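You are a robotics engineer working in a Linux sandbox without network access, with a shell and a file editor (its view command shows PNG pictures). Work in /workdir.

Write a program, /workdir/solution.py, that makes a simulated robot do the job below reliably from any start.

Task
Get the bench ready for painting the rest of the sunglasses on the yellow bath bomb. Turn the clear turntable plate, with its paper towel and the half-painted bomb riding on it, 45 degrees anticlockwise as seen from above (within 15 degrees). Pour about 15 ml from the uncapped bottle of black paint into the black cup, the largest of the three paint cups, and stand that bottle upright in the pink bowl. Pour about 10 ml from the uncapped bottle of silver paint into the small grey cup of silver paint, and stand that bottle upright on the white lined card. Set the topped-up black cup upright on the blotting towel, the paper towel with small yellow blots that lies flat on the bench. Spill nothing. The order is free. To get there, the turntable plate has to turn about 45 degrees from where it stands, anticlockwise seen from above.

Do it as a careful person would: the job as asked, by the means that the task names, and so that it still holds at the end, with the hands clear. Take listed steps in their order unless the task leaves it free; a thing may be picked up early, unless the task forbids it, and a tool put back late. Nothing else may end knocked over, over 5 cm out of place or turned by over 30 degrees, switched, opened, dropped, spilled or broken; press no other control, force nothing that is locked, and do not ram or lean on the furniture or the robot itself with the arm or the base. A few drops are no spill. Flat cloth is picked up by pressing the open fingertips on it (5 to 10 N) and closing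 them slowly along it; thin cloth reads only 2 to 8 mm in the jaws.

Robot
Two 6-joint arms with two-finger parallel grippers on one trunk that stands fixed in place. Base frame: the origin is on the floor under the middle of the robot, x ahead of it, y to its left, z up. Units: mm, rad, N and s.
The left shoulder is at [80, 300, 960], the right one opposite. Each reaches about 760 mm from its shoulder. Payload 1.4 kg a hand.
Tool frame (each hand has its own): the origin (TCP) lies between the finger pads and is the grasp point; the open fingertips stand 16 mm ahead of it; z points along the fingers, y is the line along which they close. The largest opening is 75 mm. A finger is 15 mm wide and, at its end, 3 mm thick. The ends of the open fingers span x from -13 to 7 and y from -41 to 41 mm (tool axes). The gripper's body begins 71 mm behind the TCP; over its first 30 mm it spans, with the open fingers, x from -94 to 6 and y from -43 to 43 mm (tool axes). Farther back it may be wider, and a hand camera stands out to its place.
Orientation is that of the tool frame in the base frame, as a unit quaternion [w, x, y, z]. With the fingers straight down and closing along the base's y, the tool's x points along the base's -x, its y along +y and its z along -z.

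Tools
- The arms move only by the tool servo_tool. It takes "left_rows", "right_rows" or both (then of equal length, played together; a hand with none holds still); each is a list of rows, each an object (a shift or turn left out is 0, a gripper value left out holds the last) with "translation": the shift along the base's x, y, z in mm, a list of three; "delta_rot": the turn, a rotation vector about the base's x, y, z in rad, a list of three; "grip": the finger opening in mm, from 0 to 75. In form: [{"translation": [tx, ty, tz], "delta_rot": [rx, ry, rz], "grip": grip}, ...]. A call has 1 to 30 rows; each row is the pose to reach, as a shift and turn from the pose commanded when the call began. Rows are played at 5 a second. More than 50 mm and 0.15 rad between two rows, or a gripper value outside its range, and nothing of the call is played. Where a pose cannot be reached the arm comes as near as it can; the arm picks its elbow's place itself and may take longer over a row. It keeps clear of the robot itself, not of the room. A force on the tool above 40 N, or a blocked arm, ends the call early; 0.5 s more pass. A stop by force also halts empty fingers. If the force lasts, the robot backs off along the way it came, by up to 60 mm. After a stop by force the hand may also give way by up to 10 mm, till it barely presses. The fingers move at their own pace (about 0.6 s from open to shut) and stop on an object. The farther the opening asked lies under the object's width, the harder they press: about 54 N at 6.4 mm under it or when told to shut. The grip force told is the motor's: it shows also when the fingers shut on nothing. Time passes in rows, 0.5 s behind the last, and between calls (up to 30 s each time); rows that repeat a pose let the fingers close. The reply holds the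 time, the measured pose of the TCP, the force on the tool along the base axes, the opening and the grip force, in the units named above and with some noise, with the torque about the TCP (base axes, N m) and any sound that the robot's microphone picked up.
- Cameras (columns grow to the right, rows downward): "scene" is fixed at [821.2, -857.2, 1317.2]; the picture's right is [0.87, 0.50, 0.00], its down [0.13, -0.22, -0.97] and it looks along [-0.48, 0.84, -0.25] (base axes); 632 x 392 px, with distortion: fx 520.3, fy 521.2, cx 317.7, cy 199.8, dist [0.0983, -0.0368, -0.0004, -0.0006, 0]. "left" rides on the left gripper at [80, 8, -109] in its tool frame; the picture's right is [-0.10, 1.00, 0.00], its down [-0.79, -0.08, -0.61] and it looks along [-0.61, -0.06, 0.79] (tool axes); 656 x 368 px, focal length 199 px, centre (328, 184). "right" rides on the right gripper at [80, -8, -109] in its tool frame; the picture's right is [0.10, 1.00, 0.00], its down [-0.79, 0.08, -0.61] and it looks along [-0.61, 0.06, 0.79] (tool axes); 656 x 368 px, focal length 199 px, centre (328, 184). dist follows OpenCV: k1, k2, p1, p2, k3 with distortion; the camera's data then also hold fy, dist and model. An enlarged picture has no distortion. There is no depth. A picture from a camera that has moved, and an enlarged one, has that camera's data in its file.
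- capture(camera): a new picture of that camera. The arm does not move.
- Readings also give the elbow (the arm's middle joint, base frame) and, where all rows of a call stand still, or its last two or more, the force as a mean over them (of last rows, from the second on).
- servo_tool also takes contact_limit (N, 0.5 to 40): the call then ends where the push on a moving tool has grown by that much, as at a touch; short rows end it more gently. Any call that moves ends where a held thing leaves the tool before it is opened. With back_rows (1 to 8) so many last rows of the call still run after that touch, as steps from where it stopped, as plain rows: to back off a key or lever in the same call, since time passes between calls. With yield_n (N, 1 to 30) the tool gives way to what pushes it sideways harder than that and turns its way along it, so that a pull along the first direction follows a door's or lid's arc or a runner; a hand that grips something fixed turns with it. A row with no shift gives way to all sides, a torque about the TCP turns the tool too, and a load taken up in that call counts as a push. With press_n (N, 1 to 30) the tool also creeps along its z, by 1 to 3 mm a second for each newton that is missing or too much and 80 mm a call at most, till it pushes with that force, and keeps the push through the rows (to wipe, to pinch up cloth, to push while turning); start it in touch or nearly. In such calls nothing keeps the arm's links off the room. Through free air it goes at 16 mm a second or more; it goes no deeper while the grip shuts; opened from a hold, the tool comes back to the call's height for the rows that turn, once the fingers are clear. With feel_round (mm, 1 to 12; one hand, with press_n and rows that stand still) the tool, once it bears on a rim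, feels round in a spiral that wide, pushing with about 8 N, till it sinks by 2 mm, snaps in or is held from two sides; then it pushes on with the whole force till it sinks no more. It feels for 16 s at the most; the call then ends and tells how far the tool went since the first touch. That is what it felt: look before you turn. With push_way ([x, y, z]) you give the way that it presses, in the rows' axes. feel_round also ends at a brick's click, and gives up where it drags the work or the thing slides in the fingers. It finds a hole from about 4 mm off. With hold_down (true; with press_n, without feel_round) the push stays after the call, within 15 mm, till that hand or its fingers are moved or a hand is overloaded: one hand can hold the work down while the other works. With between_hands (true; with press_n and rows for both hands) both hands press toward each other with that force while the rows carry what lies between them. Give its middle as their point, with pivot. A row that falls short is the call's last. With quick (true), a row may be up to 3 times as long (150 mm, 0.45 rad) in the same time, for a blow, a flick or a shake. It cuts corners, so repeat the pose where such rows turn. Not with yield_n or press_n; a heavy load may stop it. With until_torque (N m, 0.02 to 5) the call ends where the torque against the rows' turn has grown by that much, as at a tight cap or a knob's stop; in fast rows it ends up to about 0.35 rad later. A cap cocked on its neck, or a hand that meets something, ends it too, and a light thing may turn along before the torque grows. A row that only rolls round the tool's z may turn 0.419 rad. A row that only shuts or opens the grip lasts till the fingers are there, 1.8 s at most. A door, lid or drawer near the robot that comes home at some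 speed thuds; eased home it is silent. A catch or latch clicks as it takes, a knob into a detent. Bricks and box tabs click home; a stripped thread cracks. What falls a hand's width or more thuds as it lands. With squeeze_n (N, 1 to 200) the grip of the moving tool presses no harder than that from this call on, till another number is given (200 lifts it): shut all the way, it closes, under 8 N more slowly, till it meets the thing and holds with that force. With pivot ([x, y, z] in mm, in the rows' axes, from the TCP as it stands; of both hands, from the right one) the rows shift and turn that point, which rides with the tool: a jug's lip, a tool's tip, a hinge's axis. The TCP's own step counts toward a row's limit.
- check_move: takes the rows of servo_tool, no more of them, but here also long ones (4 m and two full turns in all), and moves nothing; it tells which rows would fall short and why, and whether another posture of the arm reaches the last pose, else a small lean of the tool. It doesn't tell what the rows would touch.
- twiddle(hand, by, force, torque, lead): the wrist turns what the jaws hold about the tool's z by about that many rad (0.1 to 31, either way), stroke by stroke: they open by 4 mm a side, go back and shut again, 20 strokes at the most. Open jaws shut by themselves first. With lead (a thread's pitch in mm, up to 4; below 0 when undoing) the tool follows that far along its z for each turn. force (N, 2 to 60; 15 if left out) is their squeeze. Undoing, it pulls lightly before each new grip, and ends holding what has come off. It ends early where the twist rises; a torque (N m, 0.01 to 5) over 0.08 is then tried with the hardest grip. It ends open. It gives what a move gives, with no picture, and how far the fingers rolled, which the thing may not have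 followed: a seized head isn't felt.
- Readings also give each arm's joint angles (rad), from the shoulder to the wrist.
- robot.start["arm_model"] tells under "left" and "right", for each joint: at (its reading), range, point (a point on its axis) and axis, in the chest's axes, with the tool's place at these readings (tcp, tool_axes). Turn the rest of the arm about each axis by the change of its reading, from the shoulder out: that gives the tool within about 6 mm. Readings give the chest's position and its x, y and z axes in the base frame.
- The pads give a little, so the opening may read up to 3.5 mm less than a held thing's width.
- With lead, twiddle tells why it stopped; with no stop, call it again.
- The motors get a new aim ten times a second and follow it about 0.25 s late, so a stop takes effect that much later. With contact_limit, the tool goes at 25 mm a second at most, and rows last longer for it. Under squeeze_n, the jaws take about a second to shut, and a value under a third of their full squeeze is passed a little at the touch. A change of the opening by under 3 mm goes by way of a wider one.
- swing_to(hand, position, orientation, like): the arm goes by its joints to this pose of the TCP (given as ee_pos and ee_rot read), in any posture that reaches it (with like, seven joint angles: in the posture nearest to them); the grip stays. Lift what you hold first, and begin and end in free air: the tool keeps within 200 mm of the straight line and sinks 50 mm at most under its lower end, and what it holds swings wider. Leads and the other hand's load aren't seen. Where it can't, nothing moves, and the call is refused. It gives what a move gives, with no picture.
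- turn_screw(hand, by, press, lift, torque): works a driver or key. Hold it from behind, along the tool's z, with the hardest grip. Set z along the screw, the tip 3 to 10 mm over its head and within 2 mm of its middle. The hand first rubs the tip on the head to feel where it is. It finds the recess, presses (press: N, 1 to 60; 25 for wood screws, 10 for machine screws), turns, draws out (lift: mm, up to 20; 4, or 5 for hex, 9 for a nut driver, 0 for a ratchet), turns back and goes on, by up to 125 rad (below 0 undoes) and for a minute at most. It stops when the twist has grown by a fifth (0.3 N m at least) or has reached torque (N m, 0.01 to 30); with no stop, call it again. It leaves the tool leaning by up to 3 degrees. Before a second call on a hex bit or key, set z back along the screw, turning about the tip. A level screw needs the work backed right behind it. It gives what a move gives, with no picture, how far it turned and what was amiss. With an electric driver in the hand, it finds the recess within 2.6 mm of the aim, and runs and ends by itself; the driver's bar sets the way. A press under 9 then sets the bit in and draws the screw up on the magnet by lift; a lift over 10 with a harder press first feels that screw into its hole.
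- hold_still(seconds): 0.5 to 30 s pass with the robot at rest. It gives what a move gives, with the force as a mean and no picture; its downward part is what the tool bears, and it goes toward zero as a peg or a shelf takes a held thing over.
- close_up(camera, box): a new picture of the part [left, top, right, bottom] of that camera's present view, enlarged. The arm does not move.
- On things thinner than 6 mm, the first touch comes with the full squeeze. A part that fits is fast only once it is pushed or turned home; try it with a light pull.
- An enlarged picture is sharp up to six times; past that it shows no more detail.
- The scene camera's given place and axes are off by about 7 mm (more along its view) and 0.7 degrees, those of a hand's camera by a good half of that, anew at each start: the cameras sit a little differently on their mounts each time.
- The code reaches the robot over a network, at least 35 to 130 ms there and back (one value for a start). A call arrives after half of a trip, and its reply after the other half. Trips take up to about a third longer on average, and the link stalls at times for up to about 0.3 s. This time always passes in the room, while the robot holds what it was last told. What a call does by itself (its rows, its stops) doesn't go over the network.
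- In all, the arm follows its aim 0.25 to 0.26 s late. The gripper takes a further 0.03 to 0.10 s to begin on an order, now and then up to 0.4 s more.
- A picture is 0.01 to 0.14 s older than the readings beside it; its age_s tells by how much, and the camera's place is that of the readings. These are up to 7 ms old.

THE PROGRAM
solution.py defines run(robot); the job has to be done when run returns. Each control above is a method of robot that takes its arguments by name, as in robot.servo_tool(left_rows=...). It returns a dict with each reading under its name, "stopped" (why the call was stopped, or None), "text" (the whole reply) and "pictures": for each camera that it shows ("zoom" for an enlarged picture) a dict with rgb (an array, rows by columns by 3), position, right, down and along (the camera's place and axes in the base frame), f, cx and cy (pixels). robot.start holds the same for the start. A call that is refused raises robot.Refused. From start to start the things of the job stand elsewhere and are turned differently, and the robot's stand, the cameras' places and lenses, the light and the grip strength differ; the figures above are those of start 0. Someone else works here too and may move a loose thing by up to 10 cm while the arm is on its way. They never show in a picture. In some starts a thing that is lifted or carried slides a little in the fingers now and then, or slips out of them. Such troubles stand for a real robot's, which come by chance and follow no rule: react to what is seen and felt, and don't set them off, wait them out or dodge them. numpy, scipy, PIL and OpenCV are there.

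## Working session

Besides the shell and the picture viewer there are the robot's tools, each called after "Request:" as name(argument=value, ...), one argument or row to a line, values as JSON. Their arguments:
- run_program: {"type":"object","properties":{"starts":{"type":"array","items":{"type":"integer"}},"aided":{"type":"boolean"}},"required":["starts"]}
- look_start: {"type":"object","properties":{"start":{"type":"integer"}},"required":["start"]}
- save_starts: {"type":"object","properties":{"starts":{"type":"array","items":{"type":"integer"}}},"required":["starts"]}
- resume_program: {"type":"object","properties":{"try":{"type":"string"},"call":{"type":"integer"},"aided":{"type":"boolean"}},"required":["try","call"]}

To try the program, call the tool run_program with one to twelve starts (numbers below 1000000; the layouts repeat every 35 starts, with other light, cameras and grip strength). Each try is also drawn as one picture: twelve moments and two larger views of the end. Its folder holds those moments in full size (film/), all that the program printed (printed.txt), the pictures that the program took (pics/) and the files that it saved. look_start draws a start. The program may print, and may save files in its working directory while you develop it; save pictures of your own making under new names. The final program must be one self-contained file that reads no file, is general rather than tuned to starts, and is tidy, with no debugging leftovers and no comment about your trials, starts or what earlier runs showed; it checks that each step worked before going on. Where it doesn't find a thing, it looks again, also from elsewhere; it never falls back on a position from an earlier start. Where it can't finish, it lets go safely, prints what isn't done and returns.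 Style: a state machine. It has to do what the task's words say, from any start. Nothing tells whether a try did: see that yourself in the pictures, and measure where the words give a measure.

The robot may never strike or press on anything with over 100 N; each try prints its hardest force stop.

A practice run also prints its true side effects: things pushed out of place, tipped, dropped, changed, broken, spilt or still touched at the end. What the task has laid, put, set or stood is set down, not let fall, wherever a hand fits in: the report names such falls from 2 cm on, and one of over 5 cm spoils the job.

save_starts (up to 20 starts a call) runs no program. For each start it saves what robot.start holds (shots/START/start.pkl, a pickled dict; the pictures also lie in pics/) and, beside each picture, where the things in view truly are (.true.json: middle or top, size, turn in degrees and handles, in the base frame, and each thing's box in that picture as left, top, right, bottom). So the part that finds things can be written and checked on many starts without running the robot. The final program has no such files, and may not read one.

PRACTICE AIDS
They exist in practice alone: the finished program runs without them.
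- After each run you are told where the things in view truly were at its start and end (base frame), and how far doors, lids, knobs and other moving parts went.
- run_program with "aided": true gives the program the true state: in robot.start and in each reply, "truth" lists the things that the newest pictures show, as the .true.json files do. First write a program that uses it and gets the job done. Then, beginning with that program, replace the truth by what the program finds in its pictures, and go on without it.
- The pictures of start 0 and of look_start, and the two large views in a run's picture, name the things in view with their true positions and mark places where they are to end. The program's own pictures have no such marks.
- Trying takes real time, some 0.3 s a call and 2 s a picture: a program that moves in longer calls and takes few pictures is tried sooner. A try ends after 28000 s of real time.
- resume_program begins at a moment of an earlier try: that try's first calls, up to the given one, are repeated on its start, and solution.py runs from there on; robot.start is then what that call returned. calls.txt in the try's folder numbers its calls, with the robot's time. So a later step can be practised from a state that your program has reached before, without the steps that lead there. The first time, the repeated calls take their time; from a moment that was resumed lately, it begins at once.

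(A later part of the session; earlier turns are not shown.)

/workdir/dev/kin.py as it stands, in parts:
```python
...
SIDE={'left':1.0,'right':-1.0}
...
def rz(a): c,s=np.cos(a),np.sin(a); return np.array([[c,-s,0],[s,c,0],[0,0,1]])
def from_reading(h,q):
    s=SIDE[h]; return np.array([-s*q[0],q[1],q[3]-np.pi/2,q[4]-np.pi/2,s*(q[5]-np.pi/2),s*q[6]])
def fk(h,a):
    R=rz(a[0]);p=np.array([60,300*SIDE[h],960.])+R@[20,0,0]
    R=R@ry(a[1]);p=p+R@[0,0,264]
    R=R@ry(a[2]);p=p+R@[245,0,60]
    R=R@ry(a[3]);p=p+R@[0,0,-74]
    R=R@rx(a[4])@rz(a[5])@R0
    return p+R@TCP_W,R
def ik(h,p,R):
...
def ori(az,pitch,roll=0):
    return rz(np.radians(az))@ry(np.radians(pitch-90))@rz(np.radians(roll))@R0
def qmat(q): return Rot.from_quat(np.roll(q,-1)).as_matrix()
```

```bash
cd /workdir; ls runs/003_start0 runs/003_start0/pics | head -30; head -12 runs/003_start0/printed.txt | cut -c1-500; head -5 runs/003_start0/calls.txt | cut -c1-300; python3 -c "
import pickle,numpy as np,cv2
from PIL import Image
L=pickle.load(open('runs/003_start0/log.pkl','rb'))
ims=[r['pictures']['zoom']['rgb'] for t,r in L if t=='sz']
print([i.shape for i in ims])
ims=[cv2.resize(i,(int(i.shape[1]*0.95),int(i.shape[0]*.95))) if i.shape[1]>1000 else i for i in ims]
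H=max(i.shape[0] for i in ims[:6]);W=max(i.shape[1] for i in ims)
c=np.zeros((H*3,W*2,3),np.uint8)
for k,i in enumerate(ims[:6]): c[k//2*H:k//2*H+i.shape[0],k%2*W:k%2*W+i.shape[1]]=i
Image.fromarray(c).save('v/a.png')
ims=[r['pictures']['left']['rgb'] for t,r in L if t=='cap_left']
Image.fromarray(np.vstack([np.hstack(ims[i*3:i*3+3]) for i in range(3)])).save('v/b.png')
"
```

```text
runs/003_start0:
calls.txt
film
film.png
log.pkl
pics
printed.txt
solution.py

runs/003_start0/pics:
000_left.json
000_left.png
000_right.json
000_right.png
000_scene.json
000_scene.png
001_zoom.json
001_zoom.png
002_zoom.json
002_zoom.png
003_zoom.json
003_zoom.png
004_zoom.json
004_zoom.png
005_zoom.json
005_zoom.png
006_zoom.json
006_zoom.png
007_zoom.json
007_zoom.png
<class 'list'> [{'name': 'turntable plate', 'centre': [772.0, -29.0, 916.0], 'handles': [[733.0, 36.0, 916.0]], 'moves': 'turns', 'axis': [0.0, 0.0, 1.0], 'pivot': [772.0, -29.0, 918.0], 'now': 0.0, 'shut_open': [0.0, 360.0]}, {'name': 'black paint bottle', 'centre': [505.0, 194.0, 951.0], 'size': [38.0, 38.0, 103
1.2708768844604492 {'position': array([ 821.2, -857.2, 1317.2]), 'right': array([0.8664, 0.4993, 0.    ]), 'down': array([ 0.1268, -0.22  , -0.9672]), 'along': array([-0.4829,  0.838 , -0.2539]), 'f': 3133.8, 'cx': -400.2, 'cy': -1.5, 'age_s': 0.094, 'rgb': (389, 632, 3)}
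0.7744548320770264 {'position': array([ 821.2, -857.2, 1317.2]), 'right': array([0.8664, 0.4993, 0.    ]), 'down': array([ 0.1268, -0.22  , -0.9672]), 'along': array([-0.4829,  0.838 , -0.2539]), 'f': 3129.9, 'cx': -131.5, 'cy': -210.4, 'age_s': 0.078, 'rgb': (389, 632, 3)}
0.6649882793426514 {'position': array([ 821.2, -857.2, 1317.2]), 'right': array([0.8664, 0.4993, 0.    ]), 'down': array([ 0.1268, -0.22  , -0.9672]), 'along': array([-0.4829,  0.838 , -0.2539]), 'f': 2731.4, 'cx': 95.1, 'cy': -340.4, 'age_s': 0.071, 'rgb': (389, 632, 3)}
0.6542153358459473 {'position': array([ 821.2, -857.2, 1317.2]), 'right': array([0.8664, 0.4993, 0.    ]), 'down': array([ 0.1268, -0.22  , -0.9672]), 'along': array([-0.4829,  0.838 , -0.2539]), 'f': 2152.8, 'cx': -645.7, 'cy': -302.0, 'age_s': 0.088, 'rgb': (389, 632, 3)}
0.6749057769775391 {'position': array([ 821.2, -857.2, 1317.2]), 'right': array([0.8664, 0.4993, 0.    ]), 'down': array([ 0.1268, -0.22  , -0.9672]), 'along': array([-0.4829,  0.838 , -0.2539]), 'f': 1929.4, 'cx': -511.0, 'cy': -144.9, 'age_s': 0.081, 'rgb': (389, 632, 3)}
0.592726469039917 {'position': array([ 821.2, -857.2, 1317.2]), 'right': array([0.8664, 0.4993, 0.    ]), 'down': array([ 0.1268, -0.22  , -0.9672]), 'along': array([-0.4829,  0.838 , -0.2539]), 'f': 1699.5, 'cx': 49.4, 'cy': 388.5, 'age_s': 0.075, 'rgb': (389, 632, 3)}
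0.6176238059997559 {'position': array([ 821.2, -857.2, 1317.2]), 'right': array([0.8664, 0.4993, 0.    ]), 'down': array([ 0.1268, -0.22  , -0.9672]), 'along': array([-0.4829,  0.838 , -0.2539]), 'f': 1137.9, 'cx': 698.9, 'cy': 107.9, 'age_s': 0.092, 'rgb': (389, 632, 3)}
2.19 times; it has an f, cx and cy of its own ['stopped', 'text', '2.19 times; it has an f, cx and cy of its own', 'truth', 'pictures', 'cmd']
call 7 1.97 None []
left err [-1.   0.4 -4.7] [ 0.11  0.57  0.3   0.41  0.01 -0.29] [-0.2, -0.1, -2.6]
call 10 2.4 None []
1 0.0 s close_up
2 0.1 s close_up
3 0.1 s close_up
4 0.2 s close_up
5 0.3 s close_up
[(389, 632, 3), (389, 632, 3), (389, 632, 3), (389, 632, 3), (389, 632, 3), (389, 632, 3), (389, 632, 3)]
```

View /workdir/v/a.png

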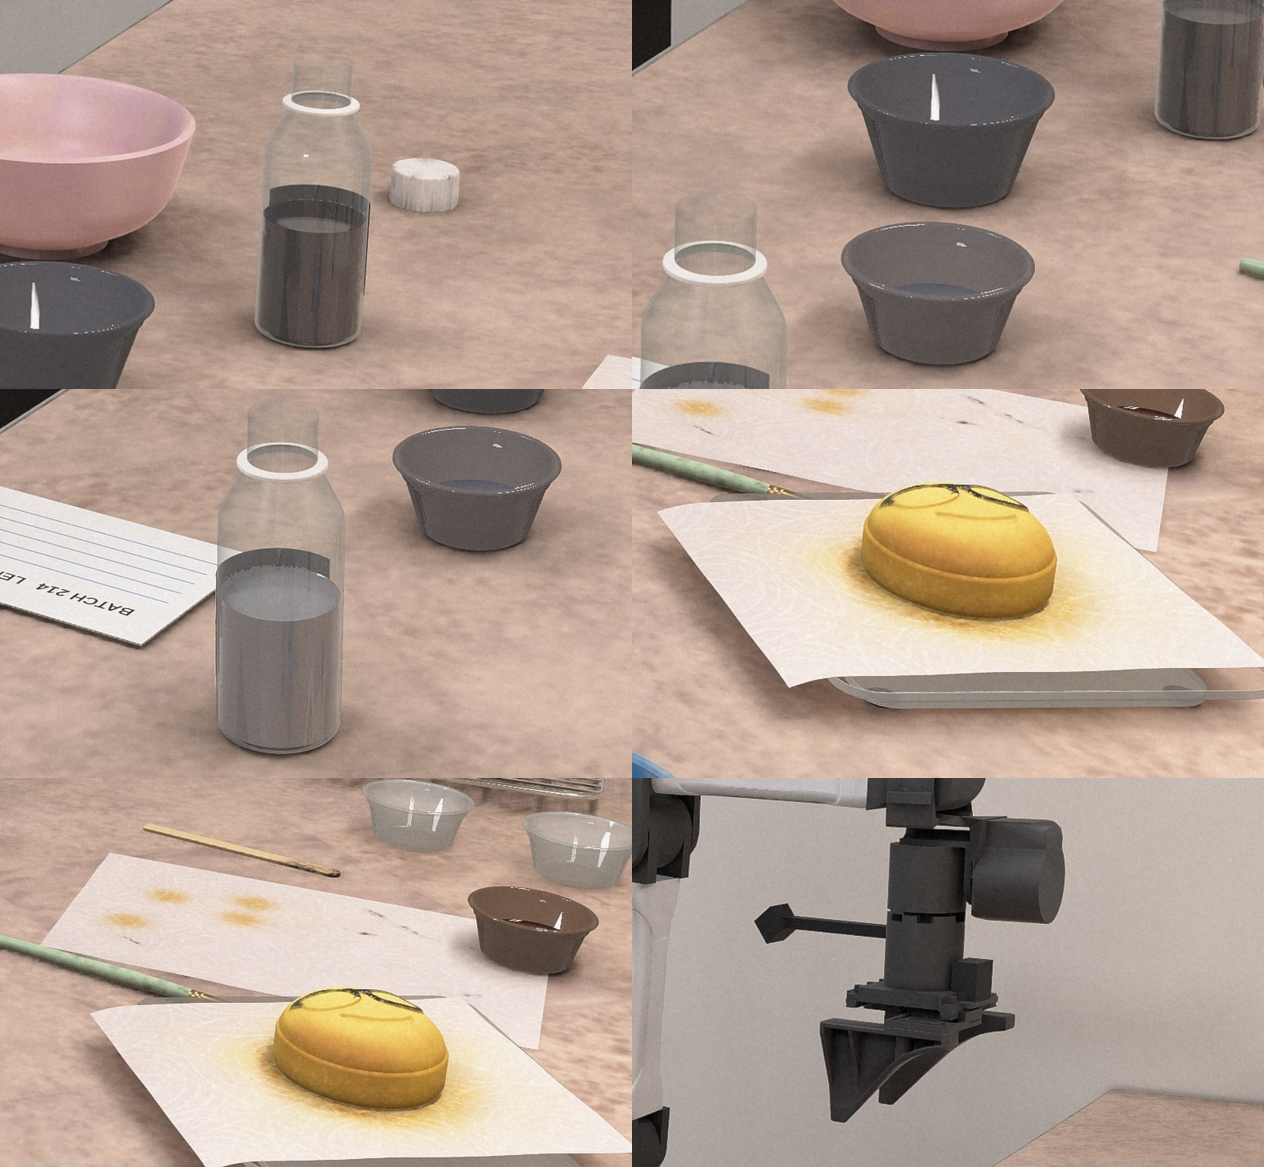

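View /workdir/v/b.png

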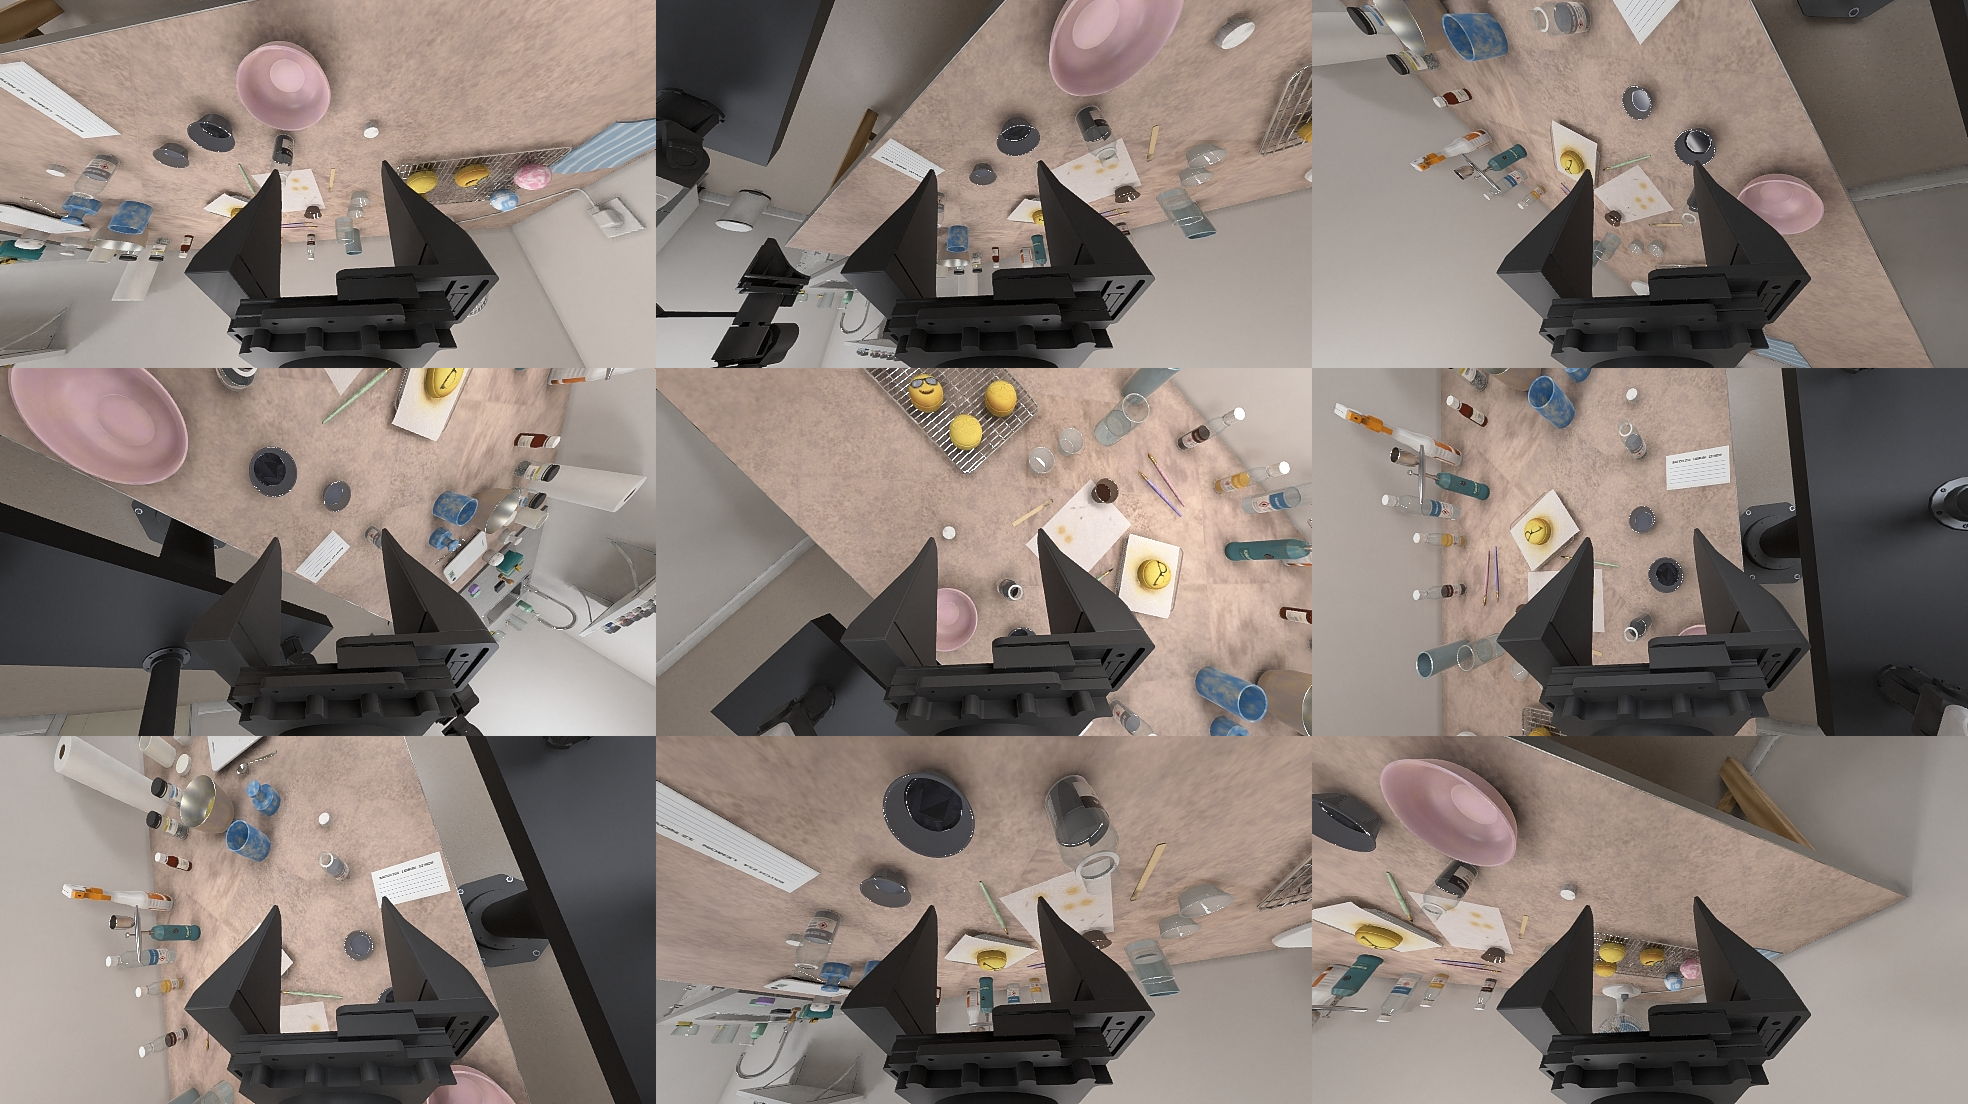

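```bash
cd /workdir; cat > dev/o1.py <<'E'
import pickle,numpy as np,cv2
from PIL import Image
L=pickle.load(open('/workdir/runs/003_start0/log.pkl','rb'))
def proj(p,X):
    d=X-p['position'];z=d@p['along'];x=d@p['right']/z;y=d@p['down']/z
    if 'dist' in p:
        k1,k2,p1,p2,_=p['dist'];r2=x*x+y*y;g=1+k1*r2+k2*r2*r2
        z=np.where(r2>1,-1,z)
        x,y=x*g+2*p1*x*y+p2*(r2+2*x*x),y*g+p1*(r2+2*y*y)+2*p2*x*y
    return np.where(z>0,x*p['f']+p['cx'],-9),y*p.get('fy',p['f'])+p['cy']
xs=np.arange(950,280,-1.5);ys=np.arange(480,-480,-1.5)
G=np.stack([*np.meshgrid(xs,ys,indexing='ij'),np.full((len(xs),len(ys)),900.)],-1)
pics=[r['pictures'][t[4:]] for t,r in L if t[:4]=='cap_']
T=L[0][1]['truth']
ims=[]
for p in [pics[i] for i in (0,2,4,5,6,13,14,12)]+[L[-1][1]['pictures']['scene']]:
    u,v=proj(p,G);o=cv2.remap(p['rgb'],u.astype('f4'),v.astype('f4'),cv2.INTER_CUBIC)
    for t in T:
        c=t['centre'];cv2.drawMarker(o,(int((480-c[1])/1.5),int((950-c[0])/1.5)),(0,255,0),0,8)
    ims.append(o)
Image.fromarray(np.vstack([np.hstack(ims[i*3:i*3+3]) for i in range(3)])).save('/workdir/v/a.png')
E
python3 dev/o1.py
```

```text
(no output)
```

View /workdir/v/a.png

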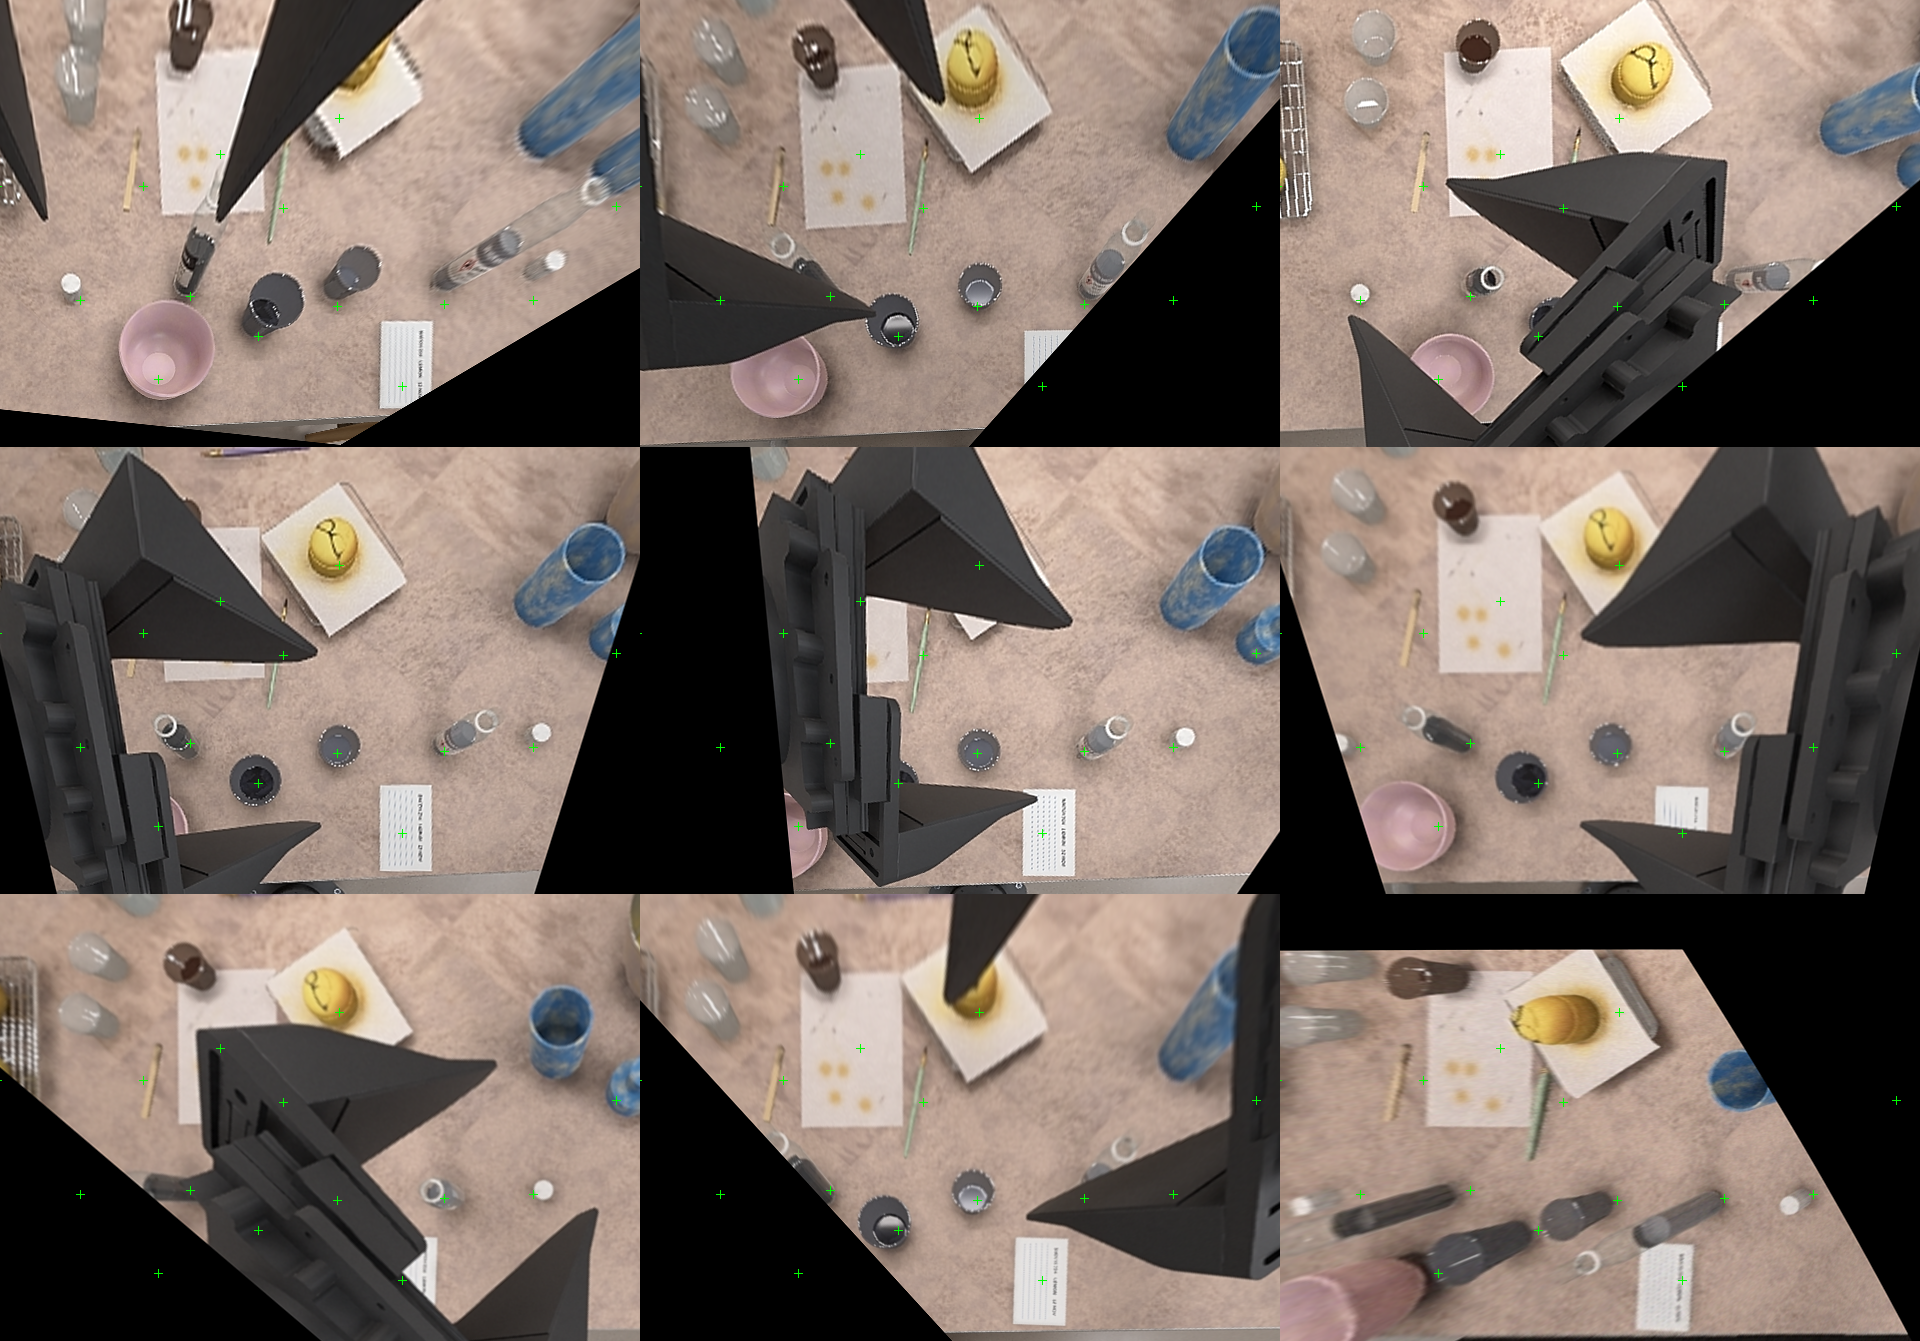

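```bash
cd /workdir; cat > dev/reg.py <<'E'
import numpy as np,cv2
from scipy.spatial.transform import Rotation as Rot
from scipy.optimize import least_squares
BENCH=900.
class View:
    def __init__(s,p):
        s.rgb=p['rgb'];s.f=p['f'];s.fy=p.get('fy',p['f']);s.c=np.array([p['cx'],p['cy']])-0.5
        R=np.array([p['right'],p['down'],p['along']]).T;U,_,V=np.linalg.svd(R);s.R=U@V
        s.t=np.array(p['position'],float);s.R_read,s.t_read=s.R.copy(),s.t.copy()
        if 'dist' in p:
            K=np.array([[s.f,0,s.c[0]],[0,s.fy,s.c[1]],[0,0,1]]);K2=K.copy();K2[1,1]=s.f
            s.rgb=cv2.undistort(s.rgb,K,np.array(p['dist']),None,K2)
        s.log=np.log(s.rgb.astype('f4')+4)
    def project(s,X):
        d=(np.asarray(X)-s.t)@s.R
        return np.where(d[...,2:]>1,d[...,:2]/np.maximum(d[...,2:],1)*s.f+s.c,-1e4)
    def rays(s,uv):
        uv=np.asarray(uv,float)
        return np.concatenate([(uv-s.c)/s.f,np.ones(uv.shape[:-1]+(1,))],-1)
    def on_plane(s,uv,z=BENCH):
        d=s.rays(uv)@s.R.T
        return s.t+d*((z-s.t[2])/d[...,2:])
    def sample(s,img,X):
        uv=s.project(X).astype('f4')
        return cv2.remap(img,uv[...,0],uv[...,1],cv2.INTER_LINEAR)
CELL=1.5
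xs=np.arange(290,1000,CELL);ys=np.arange(-850,750,CELL)
G=np.stack([*np.meshgrid(xs,ys,indexing='ij'),np.full((len(xs),len(ys)),BENCH)],-1).astype('f4')
def blur(a,s): return cv2.GaussianBlur(a,(0,0),s)
def texture(v):
    L=v.sample(v.log,G);ok=v.sample(np.ones(v.log.shape[:2],'f4'),G)>.99
    d=G-v.t.astype('f4');ok&=-d[...,2]>0.3*np.linalg.norm(d,axis=-1)
    Ls=blur(L,1.)
    g=Ls.mean(-1);a=Ls[...,0]-Ls[...,1];b=Ls[...,1]-Ls[...,2]
    sel=ok&(g>np.percentile(g[ok],75)-0.4)
    a0,b0,g0=[np.median(x[sel]) for x in (a,b,g)]
    m=ok&(abs(a-a0)<0.075)&(abs(b-b0)<0.075)&(g>g0-0.55)&(g<g0+0.45)
    m=cv2.erode(m.astype('u1'),np.ones((7,7),'u1')).astype('f4')
    g=L.mean(-1)
    t=(blur(g*m,0.9)/(blur(m,0.9)+1e-6)-blur(g*m,3.5)/(blur(m,3.5)+1e-6))*m
    t/=np.sqrt(blur(t*t,8)/(blur(m,8)+1e-6))+1e-3
    return t,m
def match(A,B,reach=28,half=20,step=24):
    (ta,ma),(tb,mb)=A,B
    cov=cv2.blur(ma,(2*half+1,)*2);cb=cv2.blur(mb,(2*half+1,)*2)
    out=[];e=half+reach
    tbp=np.pad(tb,reach)
    for i in range(half,ta.shape[0]-half,step):
        for j in range(half,ta.shape[1]-half,step):
            if cov[i,j]<0.6 or cb[i,j]<0.5: continue
            s=cv2.matchTemplate(tbp[i-half:i+half+2*reach+1,j-half:j+half+2*reach+1],ta[i-half:i+half+1,j-half:j+half+1],cv2.TM_CCORR)/(2*half+1)**2/cov[i,j]
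            k,l=np.unravel_index(s.argmax(),s.shape)
            if s[k,l]<0.3 or min(k,l)==0 or max(k,l)==2*reach: continue
            dk=(s[k-1,l]-s[k+1,l])/(2*(s[k-1,l]+s[k+1,l]-2*s[k,l]));dl=(s[k,l-1]-s[k,l+1])/(2*(s[k,l-1]+s[k,l+1]-2*s[k,l]))
            out.append([*G[i,j],*(G[i,j]+[(k+dk-reach)*CELL,(l+dl-reach)*CELL,0]),s[k,l]])
    return np.array(out).reshape(-1,7)
def jac(v,ray):
    d=ray@v.R.T;k=(BENCH-v.t[2])/d[:,2:];X=v.t+d*k
    P=np.zeros((len(d),2,3));P[:,0,0]=P[:,1,1]=1;P[:,:,2]=-d[:,:2]/d[:,2:]
    r=d*k
    return X[:,:2],np.concatenate([P,np.cross(r[:,None,:],P)],-1)
def bundle(V,pairs,anchors=(),sig=(8,np.radians(2.5))):
    n=len(V);w0=np.repeat(1/np.array(sig),3)**2
    for sc in (20,10,5,3,2,1.5,1,1,1,.7,.7):
        H=np.zeros((6*n,6*n));g=np.zeros(6*n);res=[]
        for i,v in enumerate(V):
            s=slice(6*i,6*i+6);H[s,s]+=np.diag(w0);g[s]+=w0*np.r_[v.t-v.t_read,Rot.from_matrix(v.R@v.R_read.T).as_rotvec()]
        for i,j,ri,rj in pairs:
            Xi,Ji=jac(V[i],ri);Xj,Jj=jac(V[j],rj);e=Xi-Xj;r=np.linalg.norm(e,axis=1);res.append(r)
            w=1/(1+(r/sc)**2)**2/sc**2
            J=np.concatenate([Ji,-Jj],-1);ix=np.r_[6*i:6*i+6,6*j:6*j+6]
            H[np.ix_(ix,ix)]+=np.einsum('n,nka,nkb->ab',w,J,J);g[ix]+=np.einsum('n,nka,nk->a',w,J,e)
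        for i,ri,X in anchors:
            Xi,J=jac(V[i],ri);s=slice(6*i,6*i+6);H[s,s]+=100*np.einsum('nka,nkb->ab',J,J);g[s]+=100*np.einsum('nka,nk->a',J,Xi-X)
        d=-np.linalg.solve(H,g)
        for i,v in enumerate(V):
            v.t=v.t+d[6*i:6*i+3];v.R=Rot.from_rotvec(d[6*i+3:6*i+6]).as_matrix()@v.R
    return res
def pair_all(V,reach,step=24,sel=None):
    T=[texture(v) for v in V];pairs=[]
    for i in range(len(V)):
        for j in range(i):
            if sel and not sel(i,j): continue
            m=match(T[i],T[j],reach,step=step)
            if len(m)>=4: pairs.append((i,j,V[i].rays(V[i].project(m[:,:3])),V[j].rays(V[j].project(m[:,3:6]))))
    return T,pairs
E
cat > dev/o2.py <<'E'
import pickle,time
from reg import *
from kin import *
from PIL import Image
np.set_printoptions(precision=2,suppress=True,linewidth=170)
L=pickle.load(open('/workdir/runs/003_start0/log.pkl','rb'))
V=[View(r['pictures'][t[4:]]) for t,r in L if t[:4]=='cap_']+[View(L[-1][1]['pictures']['scene'])]
for reach in (28,5):
    t=time.time();T,pairs=pair_all(V,reach);print(time.time()-t)
    res=bundle(V,pairs);r=np.concatenate(res);print(len(r),np.percentile(r,[25,50,75,90]),time.time()-t)
for i,v in enumerate(V):
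    rr=np.concatenate([x for x,p in zip(res,pairs) if i in p[:2]]+[[9]])
    print(i,(rr<1).sum(),len(rr),v.t-v.t_read,np.degrees(Rot.from_matrix(v.R@v.R_read.T).as_rotvec()))
S=sum(t for t,m in T)/(sum(m for t,m in T)+1e-3)
Image.fromarray(np.clip(128+50*np.vstack([S[::-1,::-1],T[5][0][::-1,::-1]]),0,255).astype('u1')).save('/workdir/v/a.png')
E
cd dev; python3 o2.py
```

```text
3.111499786376953
14339 [0.19 0.36 0.68 1.26] 3.3846428394317627
6.688683032989502
18173 [0.11 0.23 0.46 0.96] 6.989386081695557
0 1979 2214 [-2.92 -4.49 -9.57] [-0.36  1.01 -2.73]
1 2021 2317 [ 1.78 -1.15 -9.69] [ 0.66  0.97 -2.47]
2 2184 2394 [ -3.58   0.22 -13.95] [ 1.31  0.72 -2.55]
3 1895 1996 [  1.82  -7.37 -13.23] [ 1.12  0.88 -2.56]
4 1878 2047 [  3.26  -8.06 -15.46] [ 0.61  2.83 -2.49]
5 2229 2357 [ -6.03  -4.81 -12.59] [ 0.15 -0.58 -2.14]
6 1897 1996 [ -4.3   -0.72 -13.96] [ 0.52 -0.65 -1.89]
7 1235 1366 [-1.79  0.64 -8.01] [ 0.44  1.22 -2.81]
8 754 833 [-4.57 -8.13 -9.56] [-1.48  0.36 -2.75]
9 2056 2357 [10.5   1.24 -9.41] [ 1.22 -0.69 -0.48]
10 1768 2033 [  8.78   5.67 -10.  ] [ 0.99 -0.05 -0.46]
11 1266 1455 [ -7.16  11.46 -14.25] [ 0.86  0.79 -0.13]
12 2121 2394 [  3.63 -10.08 -14.33] [ 0.27 -0.08 -0.45]
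13 1642 1822 [ -4.1   -4.81 -20.12] [ 0.01  0.34 -0.37]
14 2106 2339 [ -3.79   7.43 -21.72] [ 1.46  0.2  -0.1 ]
15 2007 2216 [ -4.07   5.4  -20.54] [ 1.17  0.55 -0.05]
16 1230 1315 [ 7.14  4.55 -7.4 ] [ 0.99 -0.02 -0.18]
17 1342 1464 [  9.99  -2.12 -10.43] [ 1.06 -1.28 -0.35]
18 1282 1450 [-4.58 15.12 -9.57] [-0.45 -0.01  0.68]
```

View /workdir/v/a.png

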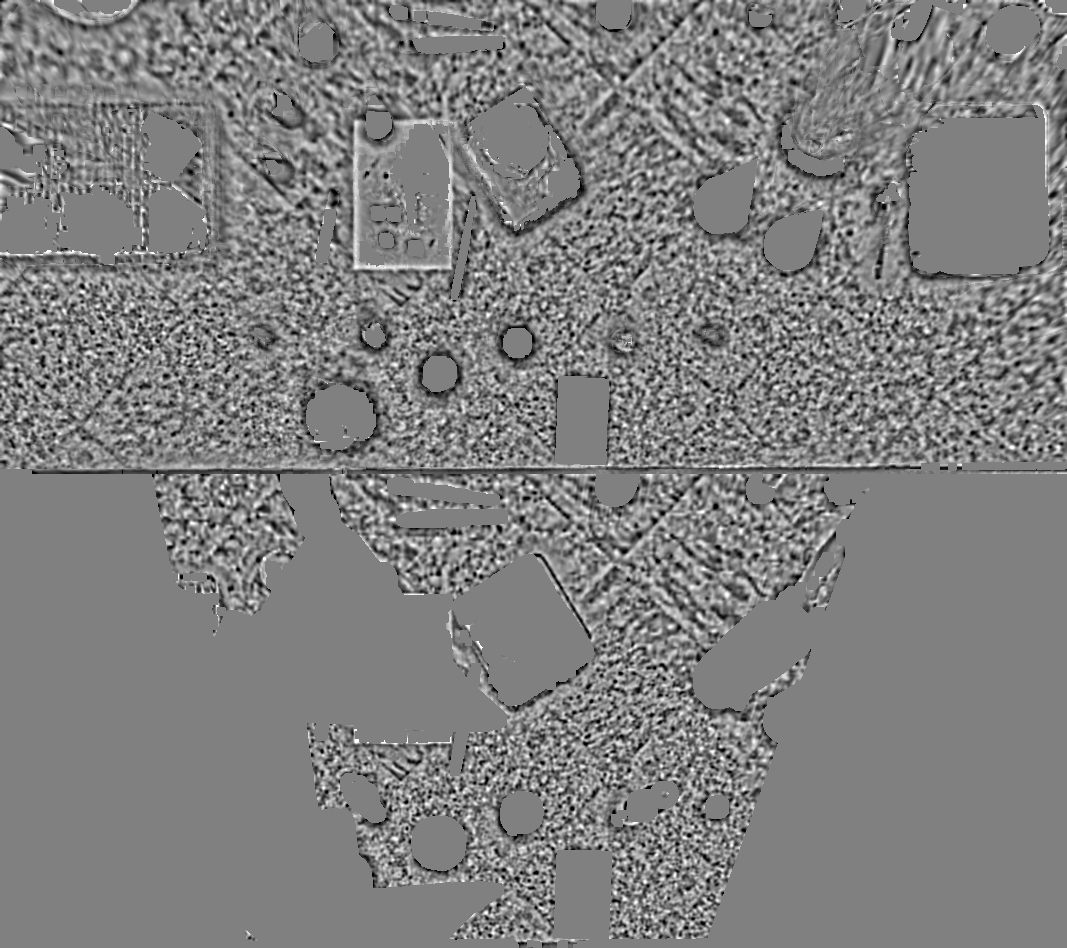

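```bash
cd /workdir/dev; cat > o3.py <<'E'
import pickle,time
from reg import *
from kin import *
from PIL import Image
from scipy.ndimage import map_coordinates
from scipy.optimize import minimize
np.set_printoptions(precision=2,suppress=True,linewidth=170)
L=pickle.load(open('/workdir/runs/003_start0/log.pkl','rb'))
V=[];
for k,(t,r) in enumerate(L):
    if t[:4]=='cap_':
        h=t[4:];v=View(r['pictures'][h]);v.h=h;m=L[k-1][1];v.q=from_reading(h,m[h+'_joint angles']);v.p=np.array(m[h+'_ee_pos']);v.Rt=qmat(m[h+'_ee_rot']);V.append(v)
V.append(View(L[-1][1]['pictures']['scene']));V[-1].h='s'
for reach in (28,5):
    T,pairs=pair_all(V,reach,step=40);res=bundle(V,pairs)
tr={t['name']:t for t in L[0][1]['truth']}
st=[]
for v in V:
    l=v.sample(v.log,G);ok=(l.mean(-1)>4.6);st.append(np.where(ok,l[...,2],np.nan))
M=np.nan_to_num(np.nanmedian(st,0))
c=tr['batch card'];cc=np.array(c['centre'][:2])+np.array([[1,1],[-1,1],[-1,-1],[1,-1]])*[63.5,38]@rz(np.radians(c['yaw']))[:2,:2].T
tc=np.array(tr['blotting paper towel']['corners'])[:,:2]
P=[];N=[]
for C in (cc,tc):
    for a,b in zip(C,np.roll(C,-1,0)):
        n=np.array([-(b-a)[1],(b-a)[0]]);n/=np.linalg.norm(n);n*=np.sign(n@(C.mean(0)-a))
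        for s in np.linspace(.1,.9,20): P.append(a+(b-a)*s);N.append(n)
P=np.array(P);N=np.array(N);c0=np.array([550,0])
def tf(x,P): return (P-c0)@rz(x[2]/300)[:2,:2].T*(1+x[3]/300)+c0+x[:2]
x=np.zeros(4)
for w in (10,5,2):
    Mb=blur(M.astype('f4'),w/2)
    f=lambda Q: map_coordinates(Mb,((Q-[xs[0],ys[0]])/CELL).T,order=1)
    x=minimize(lambda x:-np.clip(f(tf(x,P+N*w))-f(tf(x,P-N*w)),-.1,.4).sum(),x,method='Powell').x;print(x)
Rg=rz(-x[2]/300);s=1/(1+x[3]/300);o=np.r_[c0,900]
for i,v in enumerate(V):
    v.t=o+s*Rg@(v.t-o-np.r_[x[:2],0]);v.R=Rg@v.R
    print(i,v.h,v.t-v.t_read,np.degrees(Rot.from_matrix(v.R@v.R_read.T).as_rotvec()))
for v in V: v.log=None;v.rgb=None
pickle.dump(V,open('V0.pkl','wb'))
for h in SIDE:
    W=[v for v in V if v.h==h]
    def f(x):
        o=[]
        for v in W:
            p0,R0_=fk(h,v.q);ct=R0_.T@(v.t_read-p0);cR=R0_.T@v.R_read
            p,R=fk(h,v.q+np.radians(x[:6]))
            o.append(np.r_[p+R@(ct+x[6:9])-v.t,3*np.degrees(Rot.from_matrix(R@Rot.from_rotvec(np.radians(x[9:12])).as_matrix()@cR@v.R.T).as_rotvec())])
        return np.r_[np.ravel(o),x[:6]/3,x[6:9]/4,x[9:]/1]
    r=least_squares(f,np.zeros(12));print(h,r.x);print(r.fun[:-12].reshape(-1,6)/[1,1,1,3,3,3])
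E
python3 o3.py 2>&1 | grep -v -i -e warn -e nanmed
```

```text
[-3.72 -0.9   3.15 -0.52]
[-2.82 -0.72  2.08 -0.22]
[-2.54 -0.8   1.73 -0.33]
0 left [-1.46  5.46 -4.06] [-0.36  1.01 -3.07]
1 left [ 2.5   6.58 -4.26] [ 0.66  0.97 -2.8 ]
2 left [-2.94  3.61 -7.18] [ 1.31  0.72 -2.88]
3 left [ 6.77 -1.06 -6.35] [ 1.12  0.88 -2.89]
4 left [ 9.42  0.28 -6.9 ] [ 0.61  2.83 -2.82]
5 left [-3.25 -0.67 -4.05] [ 0.16 -0.58 -2.47]
6 left [-1.69  1.48 -5.78] [ 0.54 -0.65 -2.21]
7 left [ 1.87  7.02 -4.36] [ 0.43  1.22 -3.14]
8 left [-3.29  3.46 -4.32] [-1.48  0.36 -3.08]
9 right [ 8.63 -1.34 -3.86] [ 1.22 -0.69 -0.81]
10 right [ 7.34  5.51 -4.59] [ 1.   -0.05 -0.79]
11 right [-4.61 10.3  -7.33] [ 0.86  0.8  -0.46]
12 right [ 4.29 -6.87 -7.63] [ 0.27 -0.08 -0.78]
13 right [ -2.    -3.44 -11.7 ] [ 0.01  0.36 -0.7 ]
14 right [ -1.26   3.81 -13.32] [ 1.46  0.2  -0.43]
15 right [  0.19   3.71 -12.47] [ 1.17  0.54 -0.37]
16 right [ 8.94  3.94 -3.69] [ 0.99 -0.02 -0.52]
17 right [ 7.01 -6.1  -5.28] [ 1.05 -1.3  -0.68]
18 s [ 1.77 -1.66 -1.53] [-0.44 -0.02  0.35]
left [ 0.46  0.19  0.46  0.67 -1.28 -2.77  1.08 -0.2   2.85  0.08 -0.21  0.42]
[[ 0.28  0.37 -0.02  0.21  0.07  0.07]
 [-0.24 -0.93  0.14 -0.26  0.06 -0.19]
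 [-0.19 -0.37  0.59 -0.18 -0.02  0.03]
 [-0.02 -0.87 -0.17 -0.21  0.17 -0.15]
 [-0.23  0.35 -0.53  0.28  0.23  0.33]
 [ 0.47  0.8  -0.38 -0.02  0.05  0.1 ]
 [-0.46 -0.48  0.57 -0.25 -0.06 -0.09]
 [-0.77  0.3  -0.5  -0.1  -0.19  0.15]
 [-0.82  0.99  0.42  0.62  0.39  0.1 ]]
right [  0.04  -0.82   1.12  -0.26   0.45  -0.55 -10.17  -2.09   7.98  -0.28  -0.59   0.43]
[[ 0.52  0.99 -0.95 -0.18  0.15  0.21]
 [ 0.28 -0.75 -0.34  0.15  0.17  0.16]
 [ 0.43 -0.05  0.    0.1   0.24  0.13]
 [ 0.7  -1.05  0.98  0.15  0.07 -0.11]
 [ 0.49  0.15  0.    0.01  0.25 -0.09]
 [ 0.64 -0.1   0.38 -0.21  0.09 -0.08]
 [ 0.5   0.9   1.42  0.05  0.01  0.01]
 [-0.02 -0.39  0.95  0.19 -0.07 -0.08]
 [ 0.46  1.58 -0.52 -0.44  0.35  0.  ]]
```

```bash
cd /workdir; cat > dev/ex2.py <<'E'
import pickle,time
def run(robot):
    log=[]
    st={h:(np.array(robot.start[h+'_ee_pos']),qmat(robot.start[h+'_ee_rot'])) for h in SIDE}
    aj={h:from_reading(h,robot.start[h+'_joint angles']) for h in SIDE}
    last=[robot.start]
    def rec(tag,r):
        r=dict(r); r['read']={k:v for k,v in last[0].items() if k!='pictures'}; log.append((tag,r)); return r
    def goj(h,a,grip=75):
        a=np.array(a,float);n=2
        while True:
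            P=[fk(h,aj[h]+(a-aj[h])*(0.5-0.5*np.cos(np.pi*k/n))) for k in range(n+1)]
            if all(np.linalg.norm(P[k+1][0]-P[k][0])<35 and Rot.from_matrix(P[k+1][1]@P[k][1].T).magnitude()<0.14 for k in range(n)): break
            n+=1
        P=P[1:]+[P[-1]]*3
        while P:
            c,P=P[:30],P[30:]
            p0,R0_=st[h]
            rows=[{'translation':(p-p0).tolist(),'delta_rot':Rot.from_matrix(R@R0_.T).as_rotvec().tolist(),'grip':grip} for p,R in c]
            last[0]=robot.servo_tool(**{h+'_rows':rows})
            st[h]=c[-1]
        aj[h]=a
    def zoom(tag,cam,pic,X,size):
        d=np.array(X)-pic['position'];z=d@pic['along'];u=d@pic['right']/z*pic['f']+pic['cx'];v=d@pic['down']/z*pic['f']+pic['cy']
        H,W=pic['rgb'].shape[:2]
        if z<0 or not(0<u<W and 0<v<H): return
        hh=min(max(size/2*pic['f']/z,H/12),H/2);hw=hh*W/H
        u=np.clip(u,hw,W-hw);v=np.clip(v,hh,H-hh)
        rec(tag,robot.close_up(camera=cam,box=[float(u-hw),float(v-hh),float(u+hw),float(v+hh)]))
    rec('start',robot.start)
    T={t['name']:t for t in robot.start['truth']}
    sc=robot.start['pictures']['scene']
    for g in (75,0):
        for roll in (-1.9,-1.15,-0.37,0.42,1.2,1.99)[::1 if g else -1]:
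            goj('left',[0,0,-0.1,-0.1,0,roll],g)
            rec('cap_left',robot.capture(camera='left'))
            zoom('grip%d'%g,'scene',sc,st['left'][0]+st['left'][1]@[-20,0,-100],300)
    for h in SIDE:
        s=SIDE[h]
        for k,a in enumerate(([-0.3*s,0.3,-0.7,-0.1,-0.6*s,2.0*s],[-0.25*s,0.9,-0.9,-0.1,-0.6*s,2.0*s],[-0.4*s,1.1,-1.1,-0.5,0,1.5*s],[-0.4*s,1.25,-1.0,-0.9,0,0] if h=='right' else [-0.4*s,1.1,-1.1,-0.4,0,0],[-0.4*s,0.2,-0.35,-0.1,0,0],[-0.3*s,0.3,-0.7,-0.1,0.6*s,-2.0*s])):
            goj(h,a)
            pic=rec('cap_'+h,robot.capture(camera=h))['pictures'][h]
            if k==0:
                for g in (0,38,75):
                    goj(h,a,g)
                    rec('tips%d_'%g+h,robot.close_up(camera=h,box=[240,120,416,219]))
            else:
                for n,sz in (('turntable plate',200),('black paint cup',90),('silver paint cup',80),('pink weighing bowl',140),('black paint bottle',130),('silver paint bottle',130)):
                    if np.linalg.norm(T[n]['centre']-pic['position'])<400: zoom(n,h,pic,T[n]['centre'],sz)
        goj(h,[0.5*s,0,-0.2,-0.1,0,0]);rec('cap_'+h,robot.capture(camera=h))
    rec('sc',robot.capture(camera='scene'))
    pickle.dump(log,open('log.pkl','wb'))
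E
cat dev/kin.py dev/ex2.py > solution.py; cd dev; python3 -c "
from kin import *
for h in SIDE:
  s=SIDE[h]
  for a in ([-0.3*s,0.3,-0.7,-0.1,-0.6*s,2.0*s],[-0.25*s,0.9,-0.9,-0.1,-0.6*s,2.0*s],[-0.4*s,1.1,-1.1,-0.5,0,1.5*s],[-0.4*s,1.25,-1.0,-0.9,0,0] if h=='right' else [-0.4*s,1.1,-1.1,-0.4,0,0],[-0.4*s,0.2,-0.35,-0.1,0,0],[-0.3*s,0.3,-0.7,-0.1,0.6*s,-2.0*s]):
    p,R=fk(h,a);print(p.round(),(p+R@[80,8,-109]).round(),(R@[-.61,-.06,.79]).round(2))
"
```

```text
[ 411.   59. 1206.] [ 372.   69. 1335.] [ 0.29 -0.06 -0.95]
[522.  51. 998.] [ 534.   47. 1133.] [-0.09  0.06 -0.99]
[607.  21. 927.] [ 517.  -27. 1016.] [ 0.67  0.37 -0.64]
[570.  85. 901.] [466. 137. 971.] [ 0.78 -0.39 -0.49]
[ 357.  174. 1071.] [ 264.  222. 1157.] [ 0.7  -0.36 -0.61]
[ 486.  301. 1206.] [ 460.  305. 1339.] [ 0.18 -0.05 -0.98]
[ 411.  -59. 1206.] [ 387.  -70. 1339.] [ 0.17  0.06 -0.98]
[522. -51. 998.] [ 549.  -48. 1131.] [-0.21 -0.04 -0.98]
[607. -21. 927.] [ 530.   34. 1024.] [ 0.57 -0.42 -0.7 ]
[643. -53. 823.] [521. -97. 861.] [ 0.91  0.32 -0.26]
[ 357. -174. 1071.] [ 258. -208. 1157.] [ 0.75  0.25 -0.61]
[ 486. -301. 1206.] [ 447. -314. 1335.] [ 0.27  0.12 -0.95]
```

```bash
cd /workdir; python3 - <<'E'
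s=open('dev/ex2.py').read()
s=s.replace("[-0.25*s,0.9,-0.9,-0.1,-0.6*s,2.0*s],[-0.4*s,1.1,-1.1,-0.5,0,1.5*s],[-0.4*s,1.25,-1.0,-0.9,0,0] if h=='right' else [-0.4*s,1.1,-1.1,-0.4,0,0]","[-0.2*s,0.55,-0.6,-0.1,-0.6*s,2.0*s],[-0.2*s,1.05,-1.25,-0.1,-0.4*s,2.0*s],ik(h,np.array([590,40 if s>0 else -80,1030 if s>0 else 1030]),ori(-24*s,60))")
open('dev/ex2.py','w').write(s)
import sys;sys.path.insert(0,'dev')
from kin import *
for h in SIDE:
  s=SIDE[h]
  for a in ([-0.2*s,0.55,-0.6,-0.1,-0.6*s,2.0*s],[-0.2*s,1.05,-1.25,-0.1,-0.4*s,2.0*s],ik(h,np.array([590,40 if s>0 else -80,1030 if s>0 else 1030]),ori(-24*s,60))):
    p,R=fk(h,a);print(np.round(a,2),p.round(),(p+R@[80,8,-109]).round(),(R@[-.61,-.06,.79]).round(2))
E
cat dev/kin.py dev/ex2.py > solution.py
```

```text
[-0.2   0.55 -0.6  -0.1  -0.6   2.  ] [ 472.   87. 1073.] [ 477.   85. 1209.] [-0.04  0.04 -1.  ]
[-0.2   1.05 -1.25 -0.1  -0.4   2.  ] [ 586.   90. 1002.] [ 567.   65. 1134.] [ 0.13  0.2  -0.97]Traceback (most recent call last):
  File "<stdin>", line 9, in <module>
  File "/workdir/dev/kin.py", line 13, in fk
    R=rz(a[0]);p=np.array([60,300*SIDE[h],960.])+R@[20,0,0]
         ~^^^
TypeError: 'NoneType' object is not subscriptable
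```

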